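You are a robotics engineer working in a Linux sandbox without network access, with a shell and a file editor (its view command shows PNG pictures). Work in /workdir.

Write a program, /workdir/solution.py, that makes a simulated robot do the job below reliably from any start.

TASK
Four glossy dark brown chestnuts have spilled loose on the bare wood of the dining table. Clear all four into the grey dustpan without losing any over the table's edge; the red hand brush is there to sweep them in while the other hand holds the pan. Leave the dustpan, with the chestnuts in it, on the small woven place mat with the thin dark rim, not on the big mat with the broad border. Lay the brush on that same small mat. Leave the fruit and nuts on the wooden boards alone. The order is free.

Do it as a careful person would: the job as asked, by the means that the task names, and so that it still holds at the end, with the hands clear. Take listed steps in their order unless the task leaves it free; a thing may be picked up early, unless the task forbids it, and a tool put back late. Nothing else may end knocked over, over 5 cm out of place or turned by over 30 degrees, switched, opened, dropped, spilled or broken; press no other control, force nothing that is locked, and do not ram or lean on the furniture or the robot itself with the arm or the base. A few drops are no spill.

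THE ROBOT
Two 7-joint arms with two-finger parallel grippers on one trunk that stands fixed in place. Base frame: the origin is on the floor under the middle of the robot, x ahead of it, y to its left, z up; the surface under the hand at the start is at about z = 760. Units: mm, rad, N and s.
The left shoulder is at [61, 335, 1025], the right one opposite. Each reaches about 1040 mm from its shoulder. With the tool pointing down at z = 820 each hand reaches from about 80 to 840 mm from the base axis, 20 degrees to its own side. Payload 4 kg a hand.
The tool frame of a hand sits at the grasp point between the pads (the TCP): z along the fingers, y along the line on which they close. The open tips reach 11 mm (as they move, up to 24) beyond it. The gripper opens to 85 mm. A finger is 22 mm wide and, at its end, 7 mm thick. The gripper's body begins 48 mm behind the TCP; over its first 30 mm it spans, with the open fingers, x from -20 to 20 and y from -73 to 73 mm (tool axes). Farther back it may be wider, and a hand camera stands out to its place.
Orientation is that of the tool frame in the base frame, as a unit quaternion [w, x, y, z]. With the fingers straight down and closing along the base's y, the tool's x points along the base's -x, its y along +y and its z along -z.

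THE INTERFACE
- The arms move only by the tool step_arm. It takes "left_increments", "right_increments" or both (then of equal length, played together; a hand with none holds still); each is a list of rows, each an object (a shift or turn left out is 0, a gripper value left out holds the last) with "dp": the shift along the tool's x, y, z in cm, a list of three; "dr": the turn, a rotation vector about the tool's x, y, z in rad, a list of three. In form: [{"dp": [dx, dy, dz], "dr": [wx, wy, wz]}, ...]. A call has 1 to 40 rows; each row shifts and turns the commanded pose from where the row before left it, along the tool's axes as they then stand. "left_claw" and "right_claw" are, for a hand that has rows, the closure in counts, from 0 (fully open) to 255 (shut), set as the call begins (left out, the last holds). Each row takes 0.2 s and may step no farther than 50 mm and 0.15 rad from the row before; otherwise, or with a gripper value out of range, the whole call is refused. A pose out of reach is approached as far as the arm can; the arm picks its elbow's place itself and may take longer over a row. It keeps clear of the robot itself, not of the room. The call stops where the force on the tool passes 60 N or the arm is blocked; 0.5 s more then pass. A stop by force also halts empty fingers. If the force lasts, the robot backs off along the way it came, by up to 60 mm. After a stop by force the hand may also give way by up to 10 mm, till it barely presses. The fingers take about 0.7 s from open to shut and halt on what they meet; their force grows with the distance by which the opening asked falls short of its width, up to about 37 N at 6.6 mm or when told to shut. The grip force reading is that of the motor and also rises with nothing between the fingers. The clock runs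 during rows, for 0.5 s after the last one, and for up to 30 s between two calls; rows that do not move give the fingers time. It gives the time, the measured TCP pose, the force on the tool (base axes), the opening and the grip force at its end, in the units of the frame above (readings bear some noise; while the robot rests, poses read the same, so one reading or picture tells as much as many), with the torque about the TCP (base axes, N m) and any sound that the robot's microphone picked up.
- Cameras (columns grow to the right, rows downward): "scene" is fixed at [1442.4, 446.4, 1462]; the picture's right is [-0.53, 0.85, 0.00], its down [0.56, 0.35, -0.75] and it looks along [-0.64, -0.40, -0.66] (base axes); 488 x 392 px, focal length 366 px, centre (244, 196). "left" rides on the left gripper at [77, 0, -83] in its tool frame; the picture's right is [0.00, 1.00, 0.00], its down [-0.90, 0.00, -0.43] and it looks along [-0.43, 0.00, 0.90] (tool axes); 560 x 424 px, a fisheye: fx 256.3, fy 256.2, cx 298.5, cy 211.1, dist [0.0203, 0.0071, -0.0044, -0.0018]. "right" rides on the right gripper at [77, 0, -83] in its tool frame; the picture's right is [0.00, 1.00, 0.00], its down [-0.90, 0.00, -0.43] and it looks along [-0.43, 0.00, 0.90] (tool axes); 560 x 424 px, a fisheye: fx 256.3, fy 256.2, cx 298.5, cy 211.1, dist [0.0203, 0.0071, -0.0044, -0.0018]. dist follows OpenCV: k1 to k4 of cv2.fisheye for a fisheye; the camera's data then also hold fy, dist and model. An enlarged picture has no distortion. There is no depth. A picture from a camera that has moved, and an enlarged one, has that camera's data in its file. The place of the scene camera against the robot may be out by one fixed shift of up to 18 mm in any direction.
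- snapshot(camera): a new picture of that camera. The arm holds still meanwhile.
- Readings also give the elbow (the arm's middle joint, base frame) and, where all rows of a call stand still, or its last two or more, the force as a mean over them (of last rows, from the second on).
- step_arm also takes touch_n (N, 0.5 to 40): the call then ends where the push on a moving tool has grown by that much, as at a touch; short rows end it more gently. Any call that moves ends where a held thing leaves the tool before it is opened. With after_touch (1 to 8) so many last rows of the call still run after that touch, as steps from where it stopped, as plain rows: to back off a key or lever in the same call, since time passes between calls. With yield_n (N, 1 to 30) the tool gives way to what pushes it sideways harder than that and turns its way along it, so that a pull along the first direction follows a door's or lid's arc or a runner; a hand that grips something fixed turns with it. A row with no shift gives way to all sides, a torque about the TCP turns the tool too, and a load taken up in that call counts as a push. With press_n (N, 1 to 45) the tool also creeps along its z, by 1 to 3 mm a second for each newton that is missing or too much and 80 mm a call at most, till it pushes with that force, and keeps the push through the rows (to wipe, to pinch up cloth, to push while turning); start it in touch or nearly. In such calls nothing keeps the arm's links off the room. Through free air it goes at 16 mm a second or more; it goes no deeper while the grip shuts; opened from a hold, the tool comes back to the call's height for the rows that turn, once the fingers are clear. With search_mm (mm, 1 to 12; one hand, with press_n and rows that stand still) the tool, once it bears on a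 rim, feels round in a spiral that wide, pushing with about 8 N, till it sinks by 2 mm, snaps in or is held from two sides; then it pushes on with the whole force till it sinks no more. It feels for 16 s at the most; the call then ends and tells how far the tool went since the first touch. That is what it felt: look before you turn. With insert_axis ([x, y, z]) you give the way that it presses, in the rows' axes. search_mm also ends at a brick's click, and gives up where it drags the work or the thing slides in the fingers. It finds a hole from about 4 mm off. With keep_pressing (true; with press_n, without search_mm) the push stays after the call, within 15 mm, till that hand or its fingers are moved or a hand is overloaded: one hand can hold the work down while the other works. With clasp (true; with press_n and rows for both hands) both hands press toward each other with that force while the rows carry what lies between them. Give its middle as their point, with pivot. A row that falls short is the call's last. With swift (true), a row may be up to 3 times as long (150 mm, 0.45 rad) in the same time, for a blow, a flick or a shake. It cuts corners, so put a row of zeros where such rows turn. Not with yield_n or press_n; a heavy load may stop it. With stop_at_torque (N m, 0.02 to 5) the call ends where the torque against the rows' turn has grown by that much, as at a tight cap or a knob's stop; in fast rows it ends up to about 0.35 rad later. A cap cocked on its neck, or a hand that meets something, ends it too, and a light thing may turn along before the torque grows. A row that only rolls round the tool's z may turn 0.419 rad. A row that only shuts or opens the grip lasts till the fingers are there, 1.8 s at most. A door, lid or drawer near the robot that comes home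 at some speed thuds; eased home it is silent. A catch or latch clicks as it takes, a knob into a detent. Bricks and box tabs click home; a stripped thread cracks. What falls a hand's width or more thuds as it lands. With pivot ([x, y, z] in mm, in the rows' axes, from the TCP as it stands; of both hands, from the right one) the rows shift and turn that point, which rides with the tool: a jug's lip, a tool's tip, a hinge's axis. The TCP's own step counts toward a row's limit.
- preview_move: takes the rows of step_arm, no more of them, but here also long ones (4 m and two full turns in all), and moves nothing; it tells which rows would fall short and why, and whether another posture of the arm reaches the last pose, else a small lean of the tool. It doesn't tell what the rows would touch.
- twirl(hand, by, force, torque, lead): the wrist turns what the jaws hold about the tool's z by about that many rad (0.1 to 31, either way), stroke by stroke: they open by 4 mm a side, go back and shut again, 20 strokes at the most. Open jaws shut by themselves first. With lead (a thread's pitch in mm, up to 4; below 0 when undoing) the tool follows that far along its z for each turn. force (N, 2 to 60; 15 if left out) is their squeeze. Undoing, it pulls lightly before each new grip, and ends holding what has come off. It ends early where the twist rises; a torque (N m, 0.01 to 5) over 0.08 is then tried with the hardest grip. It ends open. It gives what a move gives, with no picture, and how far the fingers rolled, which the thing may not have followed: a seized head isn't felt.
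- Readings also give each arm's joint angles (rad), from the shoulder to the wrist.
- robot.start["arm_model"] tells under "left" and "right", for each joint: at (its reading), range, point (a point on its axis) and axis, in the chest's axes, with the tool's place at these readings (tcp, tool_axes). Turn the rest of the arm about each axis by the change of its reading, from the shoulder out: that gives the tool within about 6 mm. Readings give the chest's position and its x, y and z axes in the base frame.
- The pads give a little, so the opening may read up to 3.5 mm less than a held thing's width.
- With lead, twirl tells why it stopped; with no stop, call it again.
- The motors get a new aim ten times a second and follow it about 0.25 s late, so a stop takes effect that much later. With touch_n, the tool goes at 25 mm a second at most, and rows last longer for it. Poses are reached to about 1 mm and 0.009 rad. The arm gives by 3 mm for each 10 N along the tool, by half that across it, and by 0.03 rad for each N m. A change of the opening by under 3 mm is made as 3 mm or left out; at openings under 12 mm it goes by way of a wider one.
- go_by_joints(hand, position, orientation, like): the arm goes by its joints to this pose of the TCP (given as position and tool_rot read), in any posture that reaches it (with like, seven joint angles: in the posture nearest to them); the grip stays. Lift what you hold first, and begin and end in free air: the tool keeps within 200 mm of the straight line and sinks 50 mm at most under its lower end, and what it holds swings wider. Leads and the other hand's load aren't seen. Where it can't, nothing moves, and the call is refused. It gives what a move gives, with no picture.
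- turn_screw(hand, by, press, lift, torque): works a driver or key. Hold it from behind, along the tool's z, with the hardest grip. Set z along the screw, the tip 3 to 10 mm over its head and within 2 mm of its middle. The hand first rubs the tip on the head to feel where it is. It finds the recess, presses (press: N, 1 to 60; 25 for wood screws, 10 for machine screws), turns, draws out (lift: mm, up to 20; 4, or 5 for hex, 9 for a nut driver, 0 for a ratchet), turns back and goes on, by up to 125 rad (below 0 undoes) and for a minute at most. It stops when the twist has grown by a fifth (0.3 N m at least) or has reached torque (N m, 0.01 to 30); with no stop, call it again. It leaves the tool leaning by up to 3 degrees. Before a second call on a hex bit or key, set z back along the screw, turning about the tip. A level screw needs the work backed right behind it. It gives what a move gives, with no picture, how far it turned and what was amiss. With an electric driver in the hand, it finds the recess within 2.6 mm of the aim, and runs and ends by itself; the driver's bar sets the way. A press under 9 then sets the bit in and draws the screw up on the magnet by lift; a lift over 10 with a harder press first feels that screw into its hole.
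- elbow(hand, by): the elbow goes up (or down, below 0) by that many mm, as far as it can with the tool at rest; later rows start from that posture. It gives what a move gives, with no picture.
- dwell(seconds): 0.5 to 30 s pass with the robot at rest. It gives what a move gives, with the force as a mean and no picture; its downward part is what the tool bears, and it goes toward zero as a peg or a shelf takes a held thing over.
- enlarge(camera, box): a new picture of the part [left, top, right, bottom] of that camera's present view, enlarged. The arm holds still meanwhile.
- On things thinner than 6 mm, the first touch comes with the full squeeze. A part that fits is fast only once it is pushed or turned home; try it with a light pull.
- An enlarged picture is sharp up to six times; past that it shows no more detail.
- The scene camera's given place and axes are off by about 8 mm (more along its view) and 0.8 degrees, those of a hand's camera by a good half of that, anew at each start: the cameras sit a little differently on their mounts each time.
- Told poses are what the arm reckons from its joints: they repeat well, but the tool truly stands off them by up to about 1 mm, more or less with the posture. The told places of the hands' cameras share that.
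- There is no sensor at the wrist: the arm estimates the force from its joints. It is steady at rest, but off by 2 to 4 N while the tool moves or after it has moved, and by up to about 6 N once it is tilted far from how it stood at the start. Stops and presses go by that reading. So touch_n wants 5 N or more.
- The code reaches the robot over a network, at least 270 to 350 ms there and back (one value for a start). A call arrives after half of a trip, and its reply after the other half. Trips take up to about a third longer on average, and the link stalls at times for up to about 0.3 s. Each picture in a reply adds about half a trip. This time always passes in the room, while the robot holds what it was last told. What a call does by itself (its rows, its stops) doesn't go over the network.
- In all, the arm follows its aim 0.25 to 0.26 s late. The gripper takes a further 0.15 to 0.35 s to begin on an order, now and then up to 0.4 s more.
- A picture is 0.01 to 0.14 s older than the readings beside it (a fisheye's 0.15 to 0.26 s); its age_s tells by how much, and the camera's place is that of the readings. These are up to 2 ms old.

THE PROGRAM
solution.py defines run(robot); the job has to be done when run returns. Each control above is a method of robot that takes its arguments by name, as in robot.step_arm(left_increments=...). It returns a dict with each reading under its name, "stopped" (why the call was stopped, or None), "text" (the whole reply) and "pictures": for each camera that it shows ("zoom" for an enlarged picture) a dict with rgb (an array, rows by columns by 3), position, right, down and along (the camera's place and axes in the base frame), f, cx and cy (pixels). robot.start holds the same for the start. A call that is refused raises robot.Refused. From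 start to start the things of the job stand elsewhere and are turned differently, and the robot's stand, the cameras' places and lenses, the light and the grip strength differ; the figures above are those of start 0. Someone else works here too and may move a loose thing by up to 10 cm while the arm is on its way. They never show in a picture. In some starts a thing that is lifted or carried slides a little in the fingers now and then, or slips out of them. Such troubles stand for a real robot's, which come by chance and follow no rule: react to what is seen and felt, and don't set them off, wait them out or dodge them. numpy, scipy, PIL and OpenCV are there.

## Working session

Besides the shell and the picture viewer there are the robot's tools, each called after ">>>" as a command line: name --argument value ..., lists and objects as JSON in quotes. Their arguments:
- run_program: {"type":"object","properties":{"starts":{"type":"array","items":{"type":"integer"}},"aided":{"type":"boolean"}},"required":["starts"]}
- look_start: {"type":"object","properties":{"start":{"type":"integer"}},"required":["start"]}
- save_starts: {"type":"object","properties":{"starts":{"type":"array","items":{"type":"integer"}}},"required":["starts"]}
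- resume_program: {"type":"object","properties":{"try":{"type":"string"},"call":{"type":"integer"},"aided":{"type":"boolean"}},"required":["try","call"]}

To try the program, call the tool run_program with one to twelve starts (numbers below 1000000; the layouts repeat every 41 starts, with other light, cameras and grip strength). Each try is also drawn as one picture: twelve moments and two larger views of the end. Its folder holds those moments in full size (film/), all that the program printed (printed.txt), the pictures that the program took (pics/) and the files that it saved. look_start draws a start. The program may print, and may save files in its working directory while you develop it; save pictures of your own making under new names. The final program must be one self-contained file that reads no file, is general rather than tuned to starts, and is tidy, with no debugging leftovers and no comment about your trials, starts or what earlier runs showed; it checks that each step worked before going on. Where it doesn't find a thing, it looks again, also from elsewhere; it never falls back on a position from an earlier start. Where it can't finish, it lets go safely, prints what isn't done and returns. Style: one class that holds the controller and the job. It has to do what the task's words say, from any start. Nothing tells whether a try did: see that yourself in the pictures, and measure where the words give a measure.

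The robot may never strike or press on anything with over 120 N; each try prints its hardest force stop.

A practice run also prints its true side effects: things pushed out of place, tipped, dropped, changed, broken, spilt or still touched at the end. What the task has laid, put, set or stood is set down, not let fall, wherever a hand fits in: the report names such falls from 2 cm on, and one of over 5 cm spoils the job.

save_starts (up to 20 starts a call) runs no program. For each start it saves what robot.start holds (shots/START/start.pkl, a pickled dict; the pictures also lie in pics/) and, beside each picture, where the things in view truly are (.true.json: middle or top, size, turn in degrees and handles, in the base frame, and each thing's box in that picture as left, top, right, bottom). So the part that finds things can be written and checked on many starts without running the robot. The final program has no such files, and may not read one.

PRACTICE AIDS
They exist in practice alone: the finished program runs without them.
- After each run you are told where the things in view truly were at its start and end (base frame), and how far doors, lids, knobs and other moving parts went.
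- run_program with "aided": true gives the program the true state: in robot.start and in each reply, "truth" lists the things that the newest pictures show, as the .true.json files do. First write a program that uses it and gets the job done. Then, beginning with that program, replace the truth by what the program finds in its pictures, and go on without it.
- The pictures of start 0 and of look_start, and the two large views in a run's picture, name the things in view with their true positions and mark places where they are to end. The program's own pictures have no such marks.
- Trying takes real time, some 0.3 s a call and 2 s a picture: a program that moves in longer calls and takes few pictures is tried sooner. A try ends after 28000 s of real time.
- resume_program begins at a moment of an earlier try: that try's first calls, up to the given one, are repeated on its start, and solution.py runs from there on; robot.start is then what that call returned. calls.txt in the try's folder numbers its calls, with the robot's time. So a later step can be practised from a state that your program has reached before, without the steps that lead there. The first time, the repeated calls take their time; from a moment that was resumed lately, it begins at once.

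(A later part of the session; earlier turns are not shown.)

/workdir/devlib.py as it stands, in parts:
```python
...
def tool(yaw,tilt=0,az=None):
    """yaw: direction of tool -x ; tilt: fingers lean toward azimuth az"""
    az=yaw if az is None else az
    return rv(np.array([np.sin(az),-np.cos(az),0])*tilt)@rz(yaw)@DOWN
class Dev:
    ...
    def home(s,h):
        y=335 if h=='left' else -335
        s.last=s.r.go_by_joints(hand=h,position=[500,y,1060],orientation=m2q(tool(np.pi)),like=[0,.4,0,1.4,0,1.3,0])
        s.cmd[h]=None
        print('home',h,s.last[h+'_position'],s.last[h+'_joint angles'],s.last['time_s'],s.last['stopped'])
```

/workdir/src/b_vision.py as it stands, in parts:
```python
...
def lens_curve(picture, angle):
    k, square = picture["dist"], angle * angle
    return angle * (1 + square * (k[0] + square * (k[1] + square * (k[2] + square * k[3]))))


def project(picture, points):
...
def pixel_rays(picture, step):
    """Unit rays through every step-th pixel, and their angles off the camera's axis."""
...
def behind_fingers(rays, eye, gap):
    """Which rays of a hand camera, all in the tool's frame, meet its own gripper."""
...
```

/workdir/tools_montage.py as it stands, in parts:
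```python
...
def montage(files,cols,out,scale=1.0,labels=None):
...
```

```bash
cd /workdir; cat devlib.py; cat kin.py; cat tools_truth.py; cat tools_montage.py; cat mont.py; cat camlib.py
```

```text
import numpy as np, cv2, pickle, json
from scipy.spatial.transform import Rotation as Rot
def q2m(q): return Rot.from_quat([q[1],q[2],q[3],q[0]]).as_matrix()
def m2q(R):
    x,y,z,w=Rot.from_matrix(R).as_quat(); return [float(w),float(x),float(y),float(z)]
def rz(a): return Rot.from_rotvec([0,0,a]).as_matrix()
def rv(v): return Rot.from_rotvec(v).as_matrix()
DOWN=np.diag([-1.,1,-1])
def tool(yaw,tilt=0,az=None):
    """yaw: direction of tool -x ; tilt: fingers lean toward azimuth az"""
    az=yaw if az is None else az
    return rv(np.array([np.sin(az),-np.cos(az),0])*tilt)@rz(yaw)@DOWN
class Dev:
    def __init__(s,robot):
        s.r=robot; s.last=robot.start; s.n=0; s.cmd={}
    def pose(s,h): return np.array(s.last[h+'_position'],float),q2m(s.last[h+'_tool_rot'])
    def rows(s,h,way,v=40,w=0.12):
        p,R=s.cmd.get(h) or s.pose(h); out=[]
        for p1,R1 in way:
            p1=np.array(p1,float)
            d=Rot.from_matrix(R.T@R1).as_rotvec()
            n=max(1,int(np.ceil(max(np.linalg.norm(p1-p)/v,np.linalg.norm(d)/w))))
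            st=(p1-p)/n
            for i in range(n):
                out.append({'dp':(R.T@st/10).tolist(),'dr':(d/n).tolist()}); R=R@rv(d/n)
            p=p1
        return out
    def move(s,h,p,R=None,v=40,w=0.12,claw=None,**k):
        if R is None: R=s.pose(h)[1]
        return s.way(h,[(p,R)],v,w,claw,**k)
    def way(s,h,way,v=40,w=0.12,claw=None,**k):
        rows=s.rows(h,way,v,w)
        for i in range(0,len(rows),40):
            a={h+'_increments':rows[i:i+40]}
            if claw is not None: a[h+'_claw']=claw
            s.last=s.r.step_arm(**a,**k)
            if s.last['stopped']: print('STOPPED',s.last['stopped']); break
        p,R=s.pose(h)
        s.cmd[h]=None if s.last['stopped'] or np.linalg.norm(p-way[-1][0])>12 else (np.array(way[-1][0],float),way[-1][1])
        print(h[0],p,'err',np.round(p-way[-1][0],1),'rot err',round(np.linalg.norm(Rot.from_matrix(R.T@way[-1][1]).as_rotvec()),3),'F',s.last[h+'_ft_force'],'T',s.last[h+'_wrist_torque'],'gap',s.last[h+'_finger_gap'],s.last[h+'_gripper_force'],'t',s.last['time_s'])
        return s.last
    def grip(s,h,c,n=6):
        s.last=s.r.step_arm(**{h+'_increments':[{}]*n,h+'_claw':c})
        print(h,'grip',c,s.last[h+'_finger_gap'],s.last[h+'_gripper_force'],'F',s.last[h+'_ft_force'],'T',s.last[h+'_wrist_torque'],s.last['stopped'])
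    def snap(s,c,box=None):
        r=s.r.snapshot(camera=c) if box is None else s.r.enlarge(camera=c,box=box)
        pic=list(r['pictures'].values())[0]
        pickle.dump({k:v for k,v in r.items()},open(f'snap{s.n:02d}_{c}.pkl','wb')); s.n+=1
        return r
    def truth(s,r,names=('dustpan','hand brush','chestnut')):
        print('   T',' | '.join(f"{t['name'][:6]} {[int(x) for x in t['centre']]} y{t.get('yaw'):.0f} t{t.get('tilt')}" for t in r.get('truth',[]) if t['name'] in names and 'centre' in t))
    def home(s,h):
        y=335 if h=='left' else -335
        s.last=s.r.go_by_joints(hand=h,position=[500,y,1060],orientation=m2q(tool(np.pi)),like=[0,.4,0,1.4,0,1.3,0])
        s.cmd[h]=None
        print('home',h,s.last[h+'_position'],s.last[h+'_joint angles'],s.last['time_s'],s.last['stopped'])
class Kin:
    def __init__(s,start,h):
        m=start['arm_model'][h]; C=np.array(start['chest axes'],float).T; c=np.array(start['chest position'],float)
        s.q0=np.array(m['at']); s.lim=np.array(m['range']); s.pt=np.array(m['point'])@C.T+c; s.ax=np.array(m['axis'])@C.T
        s.ax/=np.linalg.norm(s.ax,axis=1)[:,None]
        s.tcp=C@np.array(m['tcp'])+c; s.R0=C@np.array(m['tool_axes']).T
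    def fk(s,q):
        R=np.eye(3); t=np.zeros(3); P=[];A=[]
        for i in range(7):
            P.append(R@s.pt[i]+t); A.append(R@s.ax[i])
            Ri=rv(s.ax[i]*(q[i]-s.q0[i])); t=t+R@(s.pt[i]-Ri@s.pt[i]); R=R@Ri
        return R@s.tcp+t,R@s.R0,np.array(P),np.array(A)
    def ik(s,p,R,q):
        q=np.array(q,float)
        for it in range(60):
            p1,R1,P,A=s.fk(q)
            e=np.r_[(p-p1)/300,Rot.from_matrix(R@R1.T).as_rotvec(),-q[2]*0.3]
            J=np.zeros((7,7)); J[:3]=np.cross(A,p1-P).T/300; J[3:6]=A.T; J[6,2]=0.3
            if np.linalg.norm(e)<1e-3: break
            d=np.linalg.solve(J.T@J+0.003*np.eye(7),J.T@e); q+=d*min(1,0.4/np.abs(d).max())
        return q,np.linalg.norm(e)
import json,pickle,sys
def truth(s):
    T={}
    for c in ['scene','left','right']:
        for t in json.load(open(f'shots/{s}/pics/000_{c}.true.json'))['things']:
            k=(t['name'],tuple(t.get('centre',t.get('top',[0]))))
            T[k]=t
    return [t for k,t in sorted(T.items())]
if __name__=='__main__':
  for s in map(int,sys.argv[1:]):
    d=pickle.load(open(f'shots/{s}/start.pkl','rb'))
    print('==',s,d['left_position'],d['right_position'],d['pictures']['scene']['position'])
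    ch=[]
    for t in truth(s):
        if t['name']=='chestnut': ch.append([int(x) for x in t['centre'][:2]]); continue
        if 'centre' in t: print('  ',t['name'],[int(x) for x in t['centre']],t.get('yaw'),t.get('handles','') if t['name'] in('dustpan','hand brush') else t.get('size'))
    print('   ch',ch)
import sys,cv2,numpy as np
def montage(files,cols,out,scale=1.0,labels=None):
    ims=[cv2.imread(f) if isinstance(f,str) else f for f in files]
    if scale!=1: ims=[cv2.resize(i,None,fx=scale,fy=scale,interpolation=cv2.INTER_AREA if scale<1 else cv2.INTER_CUBIC) for i in ims]
    h=max(i.shape[0] for i in ims); w=max(i.shape[1] for i in ims)
    rows=(len(ims)+cols-1)//cols
    M=np.zeros((rows*h,cols*w,3),np.uint8)
    for k,i in enumerate(ims):
        r,c=divmod(k,cols); M[r*h:r*h+i.shape[0],c*w:c*w+i.shape[1]]=i
        if labels: cv2.putText(M,str(labels[k]),(c*w+4,r*h+16),0,0.55,(0,255,255),2)
    cv2.imwrite(out,M)
import sys,glob
from tools_montage import *
d=sys.argv[1]; f=[x for x in sorted(glob.glob(d+'/pics/*.png')) if '000_' not in x]
a,b=(int(sys.argv[2]),int(sys.argv[3])) if len(sys.argv)>3 else (0,12)
sc=float(sys.argv[4]) if len(sys.argv)>4 else 0.8
ims=[cv2.imread(x) for x in f[a:b]]
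ims=[i if i.shape[0]<=424 else cv2.resize(i,None,fx=424/i.shape[0],fy=424/i.shape[0],interpolation=cv2.INTER_AREA) for i in ims]
montage(ims,4,'tmp/m1.png',scale=sc,labels=[x.split('/')[-1] for x in f[a:b]]); print(len(f))
import numpy as np, cv2, pickle, json
def project(c,P):
    P=np.asarray(P,float)-np.asarray(c['position'])
    x=P@np.asarray(c['right']);y=P@np.asarray(c['down']);z=P@np.asarray(c['along'])
    if c.get('model')=='fisheye':
        r=np.hypot(x,y)+1e-9; t=np.arctan2(r,z); k=c['dist']; t2=t*t
        d=t*(1+t2*(k[0]+t2*(k[1]+t2*(k[2]+t2*k[3]))))
        return np.stack([c['cx']+c['f']*d*x/r,c['cy']+c['fy']*d*y/r],-1)
    return np.stack([c['cx']+c['f']*x/z,c['cy']+c['f']*y/z],-1)
def loadpic(png):
    c=json.load(open(png[:-4]+'.json')); c['rgb']=cv2.imread(png)[:,:,::-1].copy(); return c
def ortho(c,x0,x1,y0,y1,z=760,res=1.0):
    X,Y=np.meshgrid(np.arange(x1,x0,-res),np.arange(y1,y0,-res),indexing='ij')
    uv=project(c,np.stack([X,Y,np.full_like(X,z)],-1)).astype(np.float32)
    return cv2.remap(c['rgb'],uv[...,0],uv[...,1],cv2.INTER_CUBIC)
```

View /workdir/start0/pics/000_scene.png

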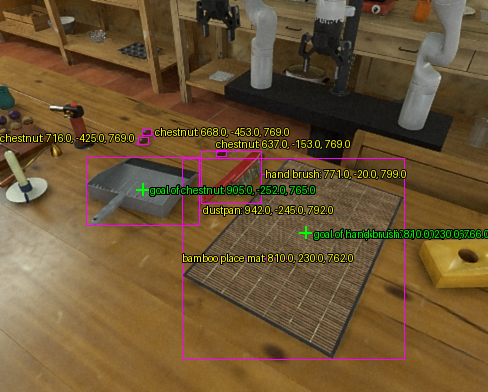

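```bash
cd /workdir; python3 mont.py runs/004_start2 0 12 0.7; ls runs/004_start2 | head -60; cat runs/004_start2/calls.txt | cut -c1-160 | head -50; python3 tools_truth.py 0 22
```

```text
11
calls.txt
film
film.png
pics
printed.txt
snap00_right.pkl
snap01_right.pkl
snap02_right.pkl
snap03_right.pkl
snap04_right.pkl
snap05_right.pkl
snap06_right.pkl
snap07_right.pkl
snap08_right.pkl
snap09_right.pkl
snap10_scene.pkl
solution.py
1 1.7 s step_arm
2 2.0 s snapshot
3 2.5 s enlarge
4 3.0 s preview_move
5 3.3 s preview_move
6 3.6 s preview_move
7 3.9 s preview_move
8 5.5 s step_arm
9 5.8 s snapshot
10 9.0 s step_arm
11 9.3 s snapshot
12 12.1 s step_arm
13 12.4 s snapshot
14 15.1 s step_arm
15 15.4 s snapshot
16 17.1 s step_arm
17 17.4 s snapshot
18 19.9 s step_arm
19 20.2 s snapshot
20 23.9 s step_arm
21 24.2 s snapshot
22 26.4 s step_arm
23 26.7 s snapshot
24 28.6 s step_arm
25 28.9 s enlarge
== 0 [452.2, 85.6, 1033.9] [480.1, -254.3, 1081.1] [1442.4  446.4 1462. ]
   bamboo place mat [810, 230, 762] 90.0 [370.0, 550.0, 3.0]
   dustpan [942, -245, 792] -169.0 [[1058.0, -221.0, 809.0]]
   hand brush [771, -20, 799] -180.0 [[856.0, -20.0, 823.0]]
   ch [[587, -32], [637, -153], [668, -453], [716, -425]]
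== 22 [425.5, 542.2, 1079.8] [375.9, 18.2, 1086.5] [1097.  1235.5 1454.1]
   bamboo place mat [410, 806, 762] 135.0 [370.0, 550.0, 3.0]
   dustpan [805, 699, 792] -144.0 [[900.0, 769.0, 809.0]]
   hand brush [420, 508, 799] 48.0 [[364.0, 445.0, 823.0]]
   ch [[431, 397], [544, 323], [710, 317], [764, 146]]
```

View /workdir/tmp/m1.png

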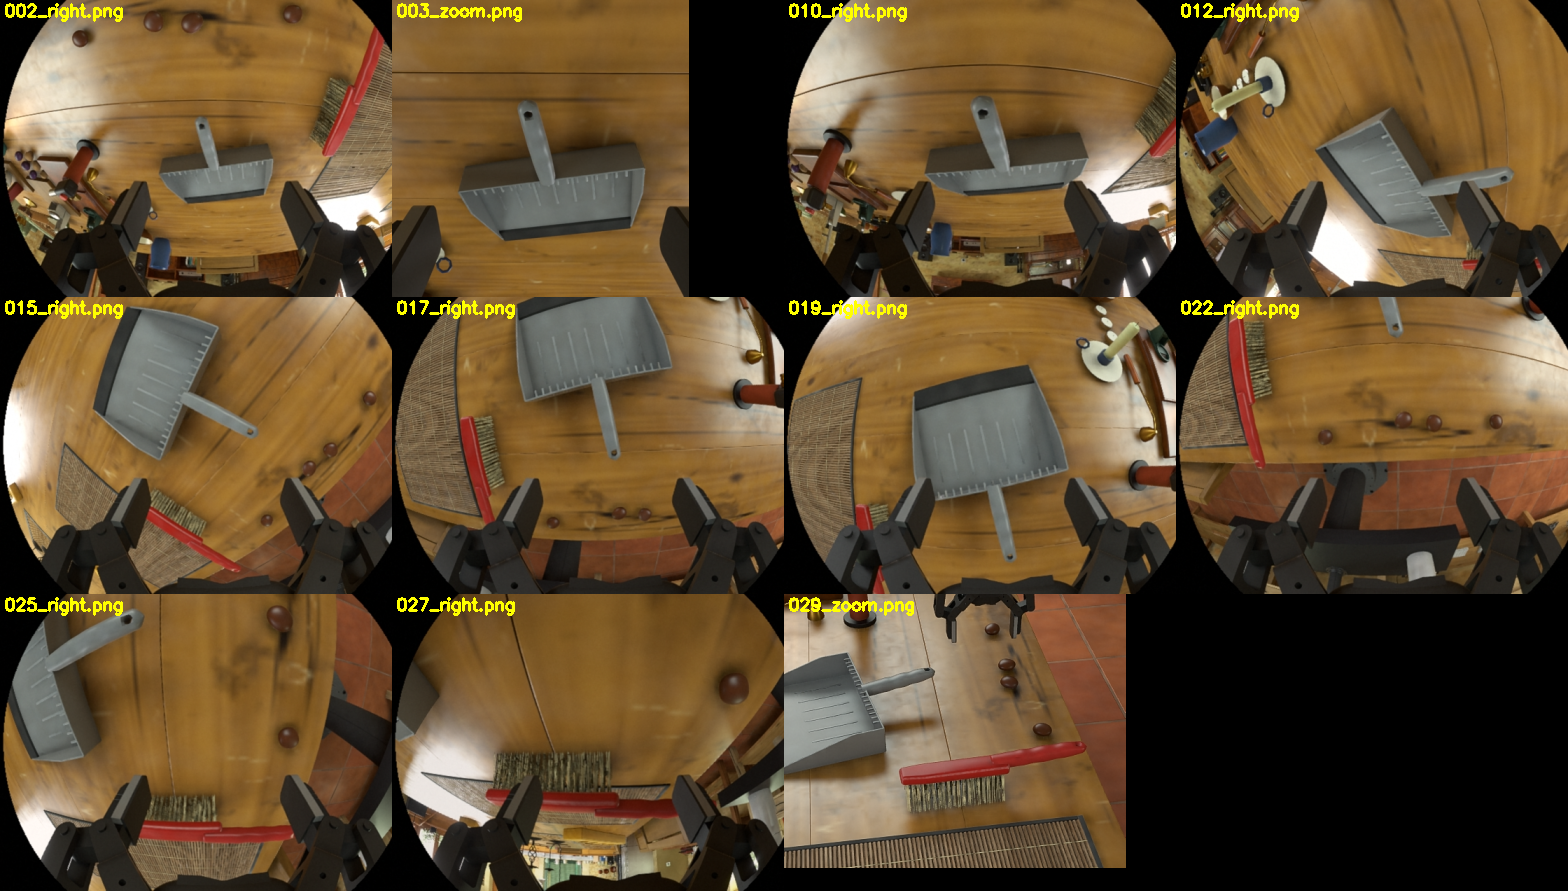

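```bash
cd /workdir; python3 -c "
import pickle
d=pickle.load(open('shots/0/start.pkl','rb'))
print(d['arm_model']['right']['range'])
print(d['pictures']['left'].keys())
"
cat > solution.py <<'E'
exec(open('/workdir/devlib.py').read()) if False else None
E
cat devlib.py > solution.py
cat >> solution.py <<'E'

def run(robot):
    d=Dev(robot)
    d.home('left'); d.home('right')
    def pose(h,az,rad,tilt,z):
        y=335 if h=='left' else -335
        return np.array([60+rad*np.cos(az),y+rad*np.sin(az),z]),tool(np.pi+az,tilt,az)
    out=[]
    def snap(c):
        r=robot.snapshot(camera=c)
        pic=dict(list(r['pictures'].values())[0])
        pic['rgb']=cv2.imencode('.png',pic['rgb'])[1]
        out.append((c,pic,{k:v for k,v in d.last.items() if k not in('pictures','truth')},r.get('truth')))
    for az,rad,tilt,z in [(0,430,.26,1120),(-.8,430,.26,1120),(-.8,720,.44,1120),(0,720,.44,1120),(.8,720,.44,1120),(.8,430,.26,1120)]:
        rows={}
        for h in ('left','right'):
            p=pose(h,az,rad,tilt,z); rows[h]=d.rows(h,[p],v=45,w=.14); d.cmd[h]=p
        n=max(map(len,rows.values()))
        d.last=robot.step_arm(**{h+'_increments':r+[{}]*(n+1-len(r)) for h,r in rows.items()})
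        for h in rows:
            e=np.linalg.norm(d.pose(h)[0]-d.cmd[h][0])
            if e>3 or d.last['stopped']: print('SHORT',h,az,rad,e,d.last['stopped']); d.cmd[h]=None
        snap('left'); snap('right')
    snap('scene')
    pickle.dump(out,open('survey.pkl','wb'))
    print('done',d.last['time_s'])
E
```

```text
[[-3.05433, 3.05433], [-2.19911, 2.19911], [-3.05433, 3.05433], [0.03491, 2.53073], [-3.05433, 3.05433], [-2.04204, 2.04204], [-3.05433, 3.05433]]
dict_keys(['position', 'right', 'down', 'along', 'f', 'cx', 'cy', 'fy', 'dist', 'model', 'age_s', 'rgb'])
```

>>> run_program --starts '[0,22,17]' --aided true

```text
start 0: the program ran to its end; ended at 43 s after 21 calls; force stops 0; side effects: none; picture: runs/010_start0/film.png
truly, at the start (base frame, mm): chestnut middle [637.0, -153.0, 769.0], turned -53.0 degrees; dustpan top [905.0, -252.0, 765.0], turned -169.0 degrees; chestnut middle [587.0, -32.0, 770.0], turned 48.0 degrees; chestnut middle [716.0, -425.0, 769.0], turned 94.0 degrees; chestnut middle [668.0, -453.0, 769.0], turned 105.0 degrees; dustpan middle [942.0, -245.0, 792.0], turned -169.0 degrees; bamboo place mat middle [810.0, 230.0, 762.0], turned 90.0 degrees; hand brush middle [771.0, -20.0, 799.0], turned -180.0 degrees
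truly, at the end (base frame, mm): chestnut middle [637.0, -153.0, 769.0], turned -53.0 degrees; dustpan top [905.0, -252.0, 765.0], turned -169.0 degrees; chestnut middle [587.0, -32.0, 770.0], turned 48.0 degrees; chestnut middle [716.0, -425.0, 769.0], turned 94.0 degrees; chestnut middle [668.0, -453.0, 769.0], turned 105.0 degrees; dustpan middle [942.0, -245.0, 792.0], turned -169.0 degrees; bamboo place mat middle [810.0, 230.0, 762.0], turned 90.0 degrees; hand brush middle [771.0, -20.0, 799.0], turned -180.0 degrees
truly, parts that move: torch spark button slides from 0 (shut) to 4 (open) mm: -0 at the start, -0 to -0 on the way, -0 at the end; torch gas valve turns from 0 (shut) to 90 (open) degrees: 0 at the start, 0 to 0 on the way, 0 at the end
home left [500.0, 334.8, 1059.9] [0.016, 0.316, 0.038, 1.431, -0.01, 1.396, 0.026] 7.8 None
home right [500.0, -334.7, 1060.4] [-0.026, 0.316, -0.019, 1.429, 0.009, 1.396, 0.007] 16.1 None
done 41.4

start 22: the program ran to its end; ended at 40 s after 21 calls; force stops 0; side effects: none; picture: runs/010_start22/film.png
truly, at the start (base frame, mm): chestnut middle [544.0, 323.0, 769.0], turned 144.0 degrees; dustpan top [774.0, 676.0, 765.0], turned -144.0 degrees; chestnut middle [431.0, 397.0, 770.0], turned 60.0 degrees; chestnut middle [764.0, 146.0, 769.0], turned -176.0 degrees; chestnut middle [710.0, 317.0, 769.0], turned -103.0 degrees; dustpan middle [805.0, 699.0, 792.0], turned -144.0 degrees; bamboo place mat middle [410.0, 806.0, 762.0], turned 135.0 degrees; hand brush middle [420.0, 508.0, 799.0], turned 48.0 degrees
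truly, at the end (base frame, mm): chestnut middle [544.0, 323.0, 769.0], turned 144.0 degrees; dustpan top [774.0, 676.0, 765.0], turned -144.0 degrees; chestnut middle [431.0, 397.0, 770.0], turned 60.0 degrees; chestnut middle [764.0, 146.0, 769.0], turned -176.0 degrees; chestnut middle [710.0, 317.0, 769.0], turned -103.0 degrees; dustpan middle [805.0, 699.0, 792.0], turned -144.0 degrees; bamboo place mat middle [410.0, 806.0, 762.0], turned 135.0 degrees; hand brush middle [420.0, 508.0, 799.0], turned 48.0 degrees
truly, parts that move: torch spark button slides from 0 (shut) to 4 (open) mm: -0 at the start, -0 to -0 on the way, -0 at the end; torch gas valve turns from 0 (shut) to 90 (open) degrees: 0 at the start, 0 to 0 on the way, 0 at the end
home left [499.9, 334.7, 1059.7] [-0.017, 0.316, -0.009, 1.431, 0.009, 1.395, 0.007] 8.1 None
home right [499.8, -335.2, 1060.4] [0.009, 0.314, 0.038, 1.433, -0.017, 1.396, 0.03] 15.8 None
SHORT left -0.8 720 3.1123292377594804 None
SHORT right 0.8 720 3.4902002597499733 None
done 38.3

start 17: the program ran to its end; ended at 38 s after 21 calls; force stops 0; side effects: none; picture: runs/010_start17/film.png
truly, at the start (base frame, mm): chestnut middle [265.0, -457.0, 769.0], turned 13.0 degrees; dustpan top [613.0, -842.0, 765.0], turned 114.0 degrees; chestnut middle [505.0, -605.0, 770.0], turned 175.0 degrees; chestnut middle [262.0, -636.0, 769.0], turned 44.0 degrees; chestnut middle [300.0, -827.0, 769.0], turned 142.0 degrees; dustpan middle [629.0, -876.0, 792.0], turned 114.0 degrees; bamboo place mat middle [771.0, -374.0, 762.0], turned 45.0 degrees; hand brush middle [373.0, -470.0, 799.0], turned 57.0 degrees
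truly, at the end (base frame, mm): chestnut middle [265.0, -457.0, 769.0], turned 13.0 degrees; dustpan top [613.0, -842.0, 765.0], turned 114.0 degrees; chestnut middle [505.0, -605.0, 770.0], turned 175.0 degrees; chestnut middle [262.0, -636.0, 769.0], turned 44.0 degrees; chestnut middle [300.0, -827.0, 769.0], turned 142.0 degrees; dustpan middle [629.0, -876.0, 792.0], turned 114.0 degrees; bamboo place mat middle [771.0, -374.0, 762.0], turned 45.0 degrees; hand brush middle [373.0, -470.0, 799.0], turned 57.0 degrees
truly, parts that move: torch spark button slides from 0 (shut) to 4 (open) mm: -0 at the start, -0 to -0 on the way, -0 at the end; torch gas valve turns from 0 (shut) to 90 (open) degrees: 0 at the start, 0 to 0 on the way, 0 at the end
home left [499.9, 335.6, 1060.3] [-0.005, 0.316, 0.016, 1.431, -0.009, 1.396, 0.021] 7.2 None
home right [499.7, -335.3, 1059.7] [-0.026, 0.318, -0.017, 1.431, 0.009, 1.396, 0.002] 15.1 None
SHORT right -0.8 720 3.4306522776943624 None
done 36.3
```

```bash
cd /workdir; for s in 0 22 17; do python3 mont.py runs/010_start$s 0 12 0.8; cp tmp/m1.png tmp/s$s.png; done
```

```text
13
13
13
```

View /workdir/tmp/s0.png

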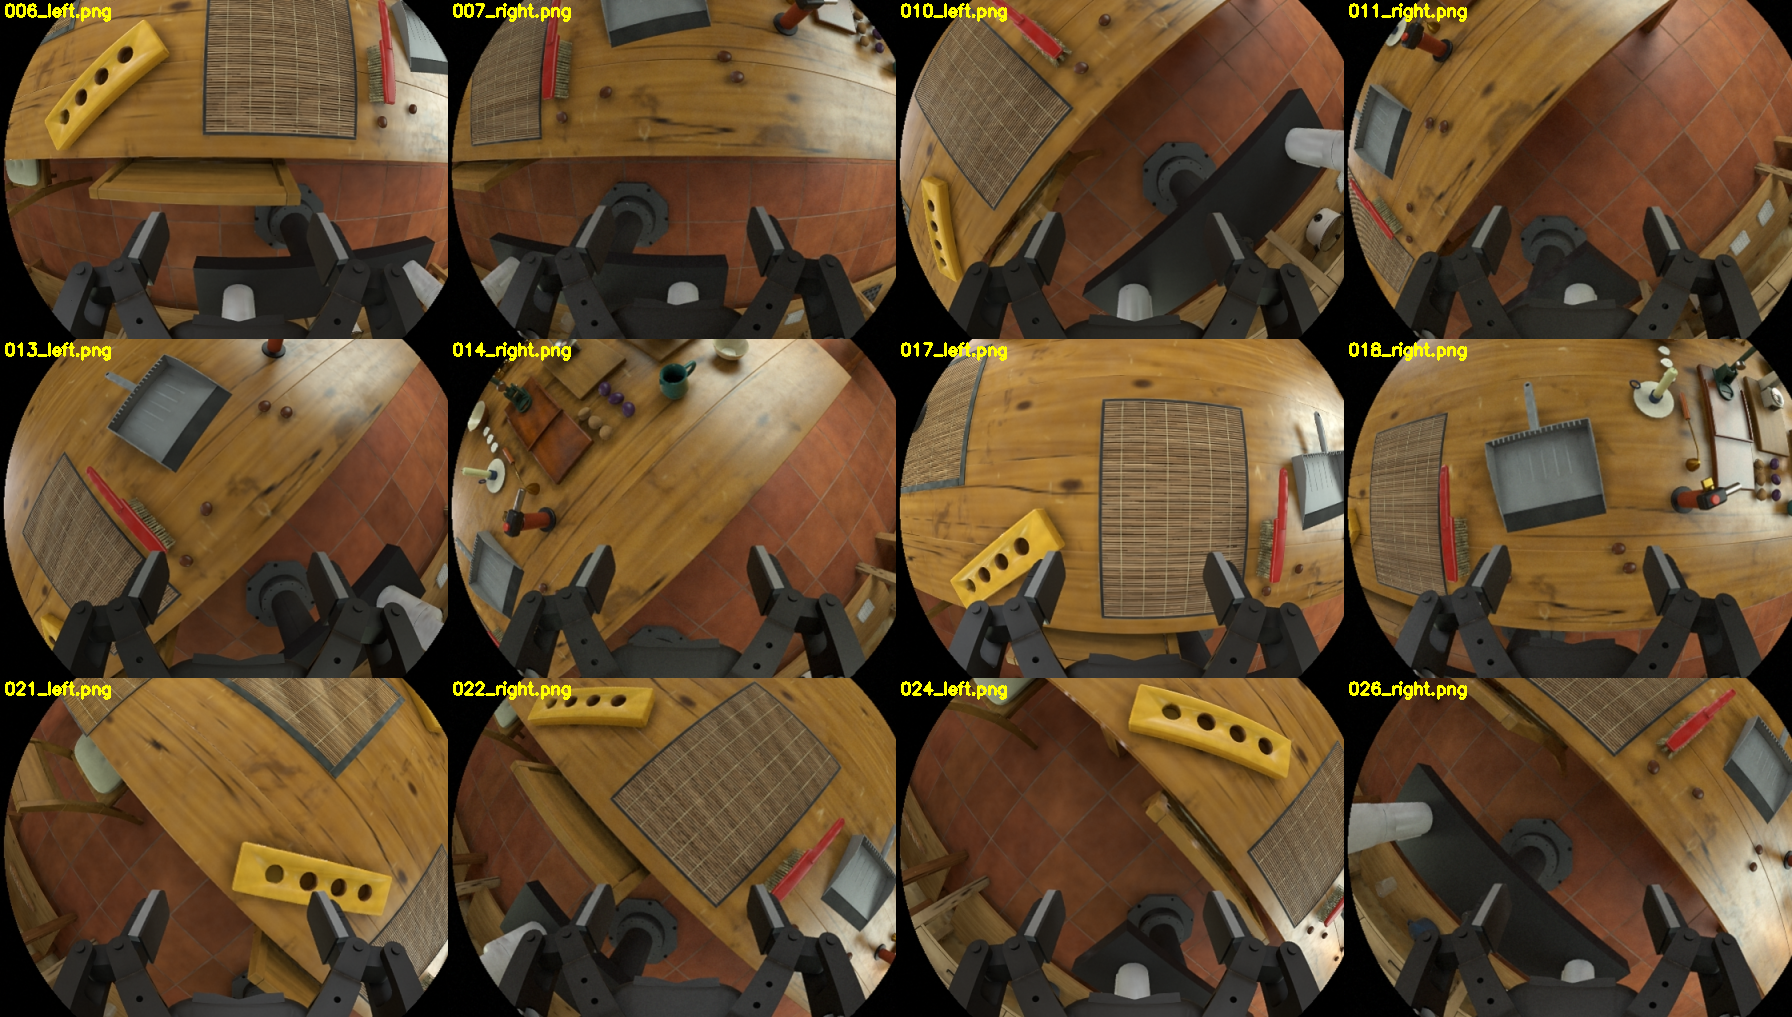

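View /workdir/tmp/s17.png

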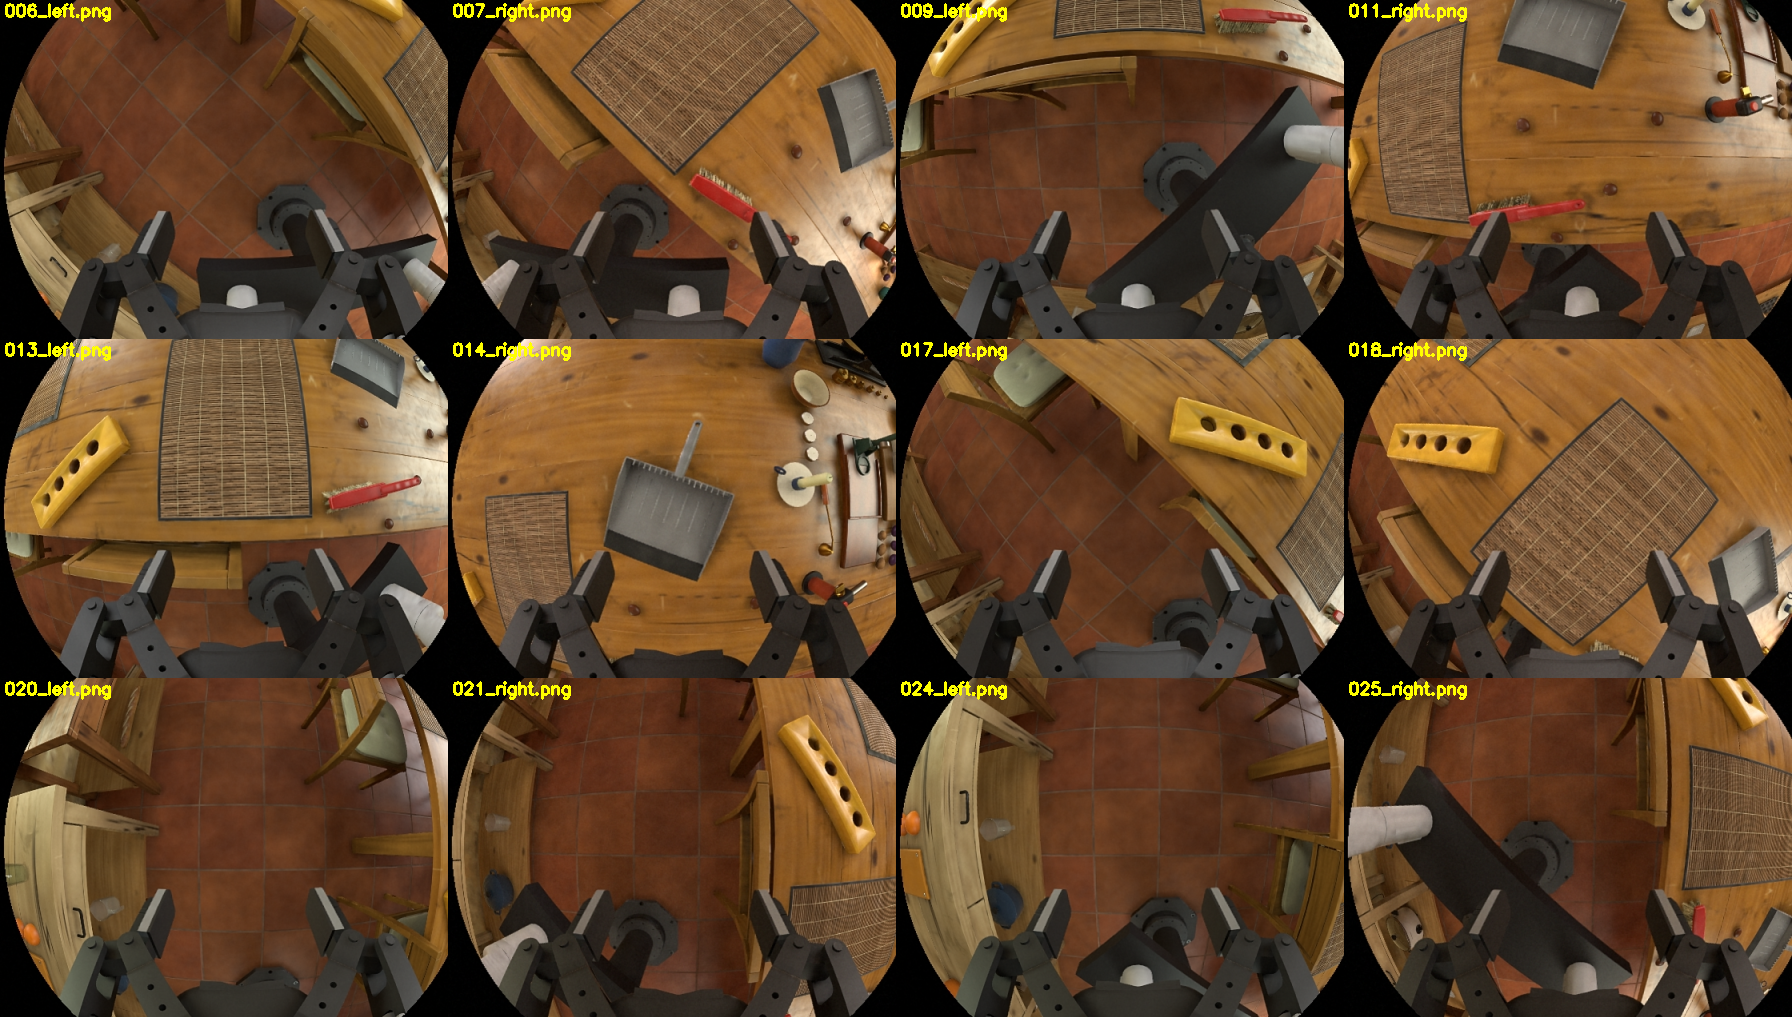

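```bash
cd /workdir; cat > svlib.py <<'E'
import sys,time,pickle,glob,os
exec(open('src/a_head.py').read()+open('src/b_vision.py').read())
from tools_truth import truth
from tools_montage import montage
np.set_printoptions(precision=1,suppress=True,linewidth=200)
def q2m(q): return Rotation.from_quat([q[1],q[2],q[3],q[0]]).as_matrix()
def load(s):
    f=sorted(glob.glob(f'runs/*_start{s}/survey.pkl'))[-1]
    out=pickle.load(open(f,'rb'))
    for c,p,r,t in out: p['rgb']=cv2.imdecode(p['rgb'],1)
    return out
def ray(p,u,v):
    x,y=(u-p['cx'])/p['f'],(v-p['cy'])/p['f']; r=np.hypot(x,y); a=np.linspace(0,1.5,200); an=np.interp(r,lens_curve(p,a),a)
    return np.array(p['right'])*x/r*np.sin(an)+np.array(p['down'])*y/r*np.sin(an)+np.array(p['along'])*np.cos(an)
def tri(L):
    A=0;b=0
    for p,u,v in L:
        d=ray(p,u,v); M=np.eye(3)-np.outer(d,d); A=A+M; b=b+M@np.array(p['position'])
    x=np.linalg.solve(A,b); return x,[np.array(project(p,x)) for p,u,v in L]
E
cat > t.py <<'E'
from svlib import *
S=load(0); P=[s[1] for s in S]
print(tri([(P[0],375,255),(P[9],205,275),(P[2],239,191)]))
print(tri([(P[0],112,240),(P[9],79,106),(P[10],312,160)]))
ims=[]
for i in (0,2,11):
    c,p,r,t=S[i]
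    rays,ang=pixel_rays(p,1); R=q2m(r[c+'_tool_rot']); pos=np.array(r[c+'_position'])
    h=behind_fingers(rays@R,(np.array(p['position'])-pos)@R,r[c+'_finger_gap'])|(ang>1.02)
    im=p['rgb'][...,::-1].copy(); im[h]=im[h]//2+np.uint8([0,80,0]); ims.append(im)
for f,g in (('runs/008_start21',None),):
  for k in sorted(glob.glob(f+'/snap*.pkl')): print(k)
montage(ims,3,'tmp/m1.png')
E
python3 t.py
```

```text
(array([402.4, 176.5, 785.5]), [array([384.5, 243.2], dtype=float32), array([237. , 291.4], dtype=float32), array([224.3, 238.2], dtype=float32)])
(array([416.3, 672.2, 855.5]), [array([111.7, 242. ], dtype=float32), array([ 80. , 105.9], dtype=float32), array([312.7, 158.8], dtype=float32)])
runs/008_start21/snap00_right.pkl
runs/008_start21/snap01_right.pkl
runs/008_start21/snap02_right.pkl
runs/008_start21/snap03_right.pkl
runs/008_start21/snap04_scene.pkl
runs/008_start21/snap05_right.pkl
runs/008_start21/snap06_scene.pkl
runs/008_start21/snap07_right.pkl
runs/008_start21/snap08_scene.pkl
runs/008_start21/snap09_scene.pkl
runs/008_start21/snap10_right.pkl
```

View /workdir/tmp/m1.png

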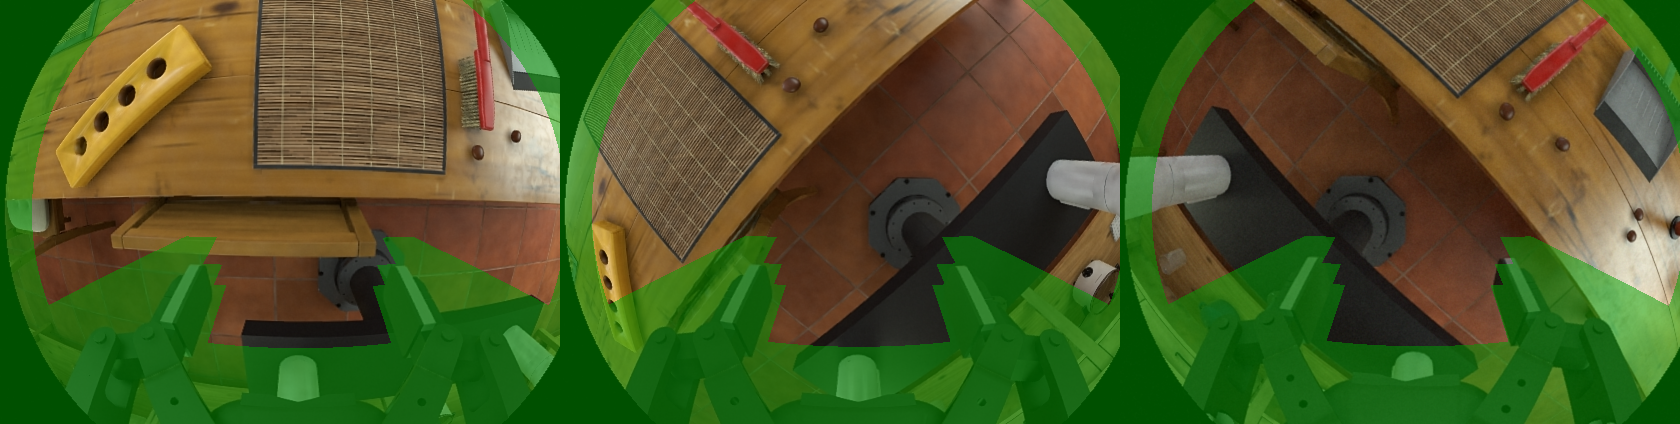

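```bash
cd /workdir; python3 - <<'E'
s=open('solution.py').read()
s=s.replace("[(0,430,.26,1120),(-.8,430,.26,1120),(-.8,720,.44,1120),(0,720,.44,1120),(.8,720,.44,1120),(.8,430,.26,1120)]","[(0,500,.4,1120),(-.7,520,.4,1120),(-.85,720,.4,1120),(-.25,720,.4,1120),(.4,720,.4,1120),(.75,520,.4,1120)]").replace('e>3 or','e>6 or')
open('solution.py','w').write(s)
E
cp solution.py exp5.py; rm -rf runs/010_*
```

```text
(no output)
```

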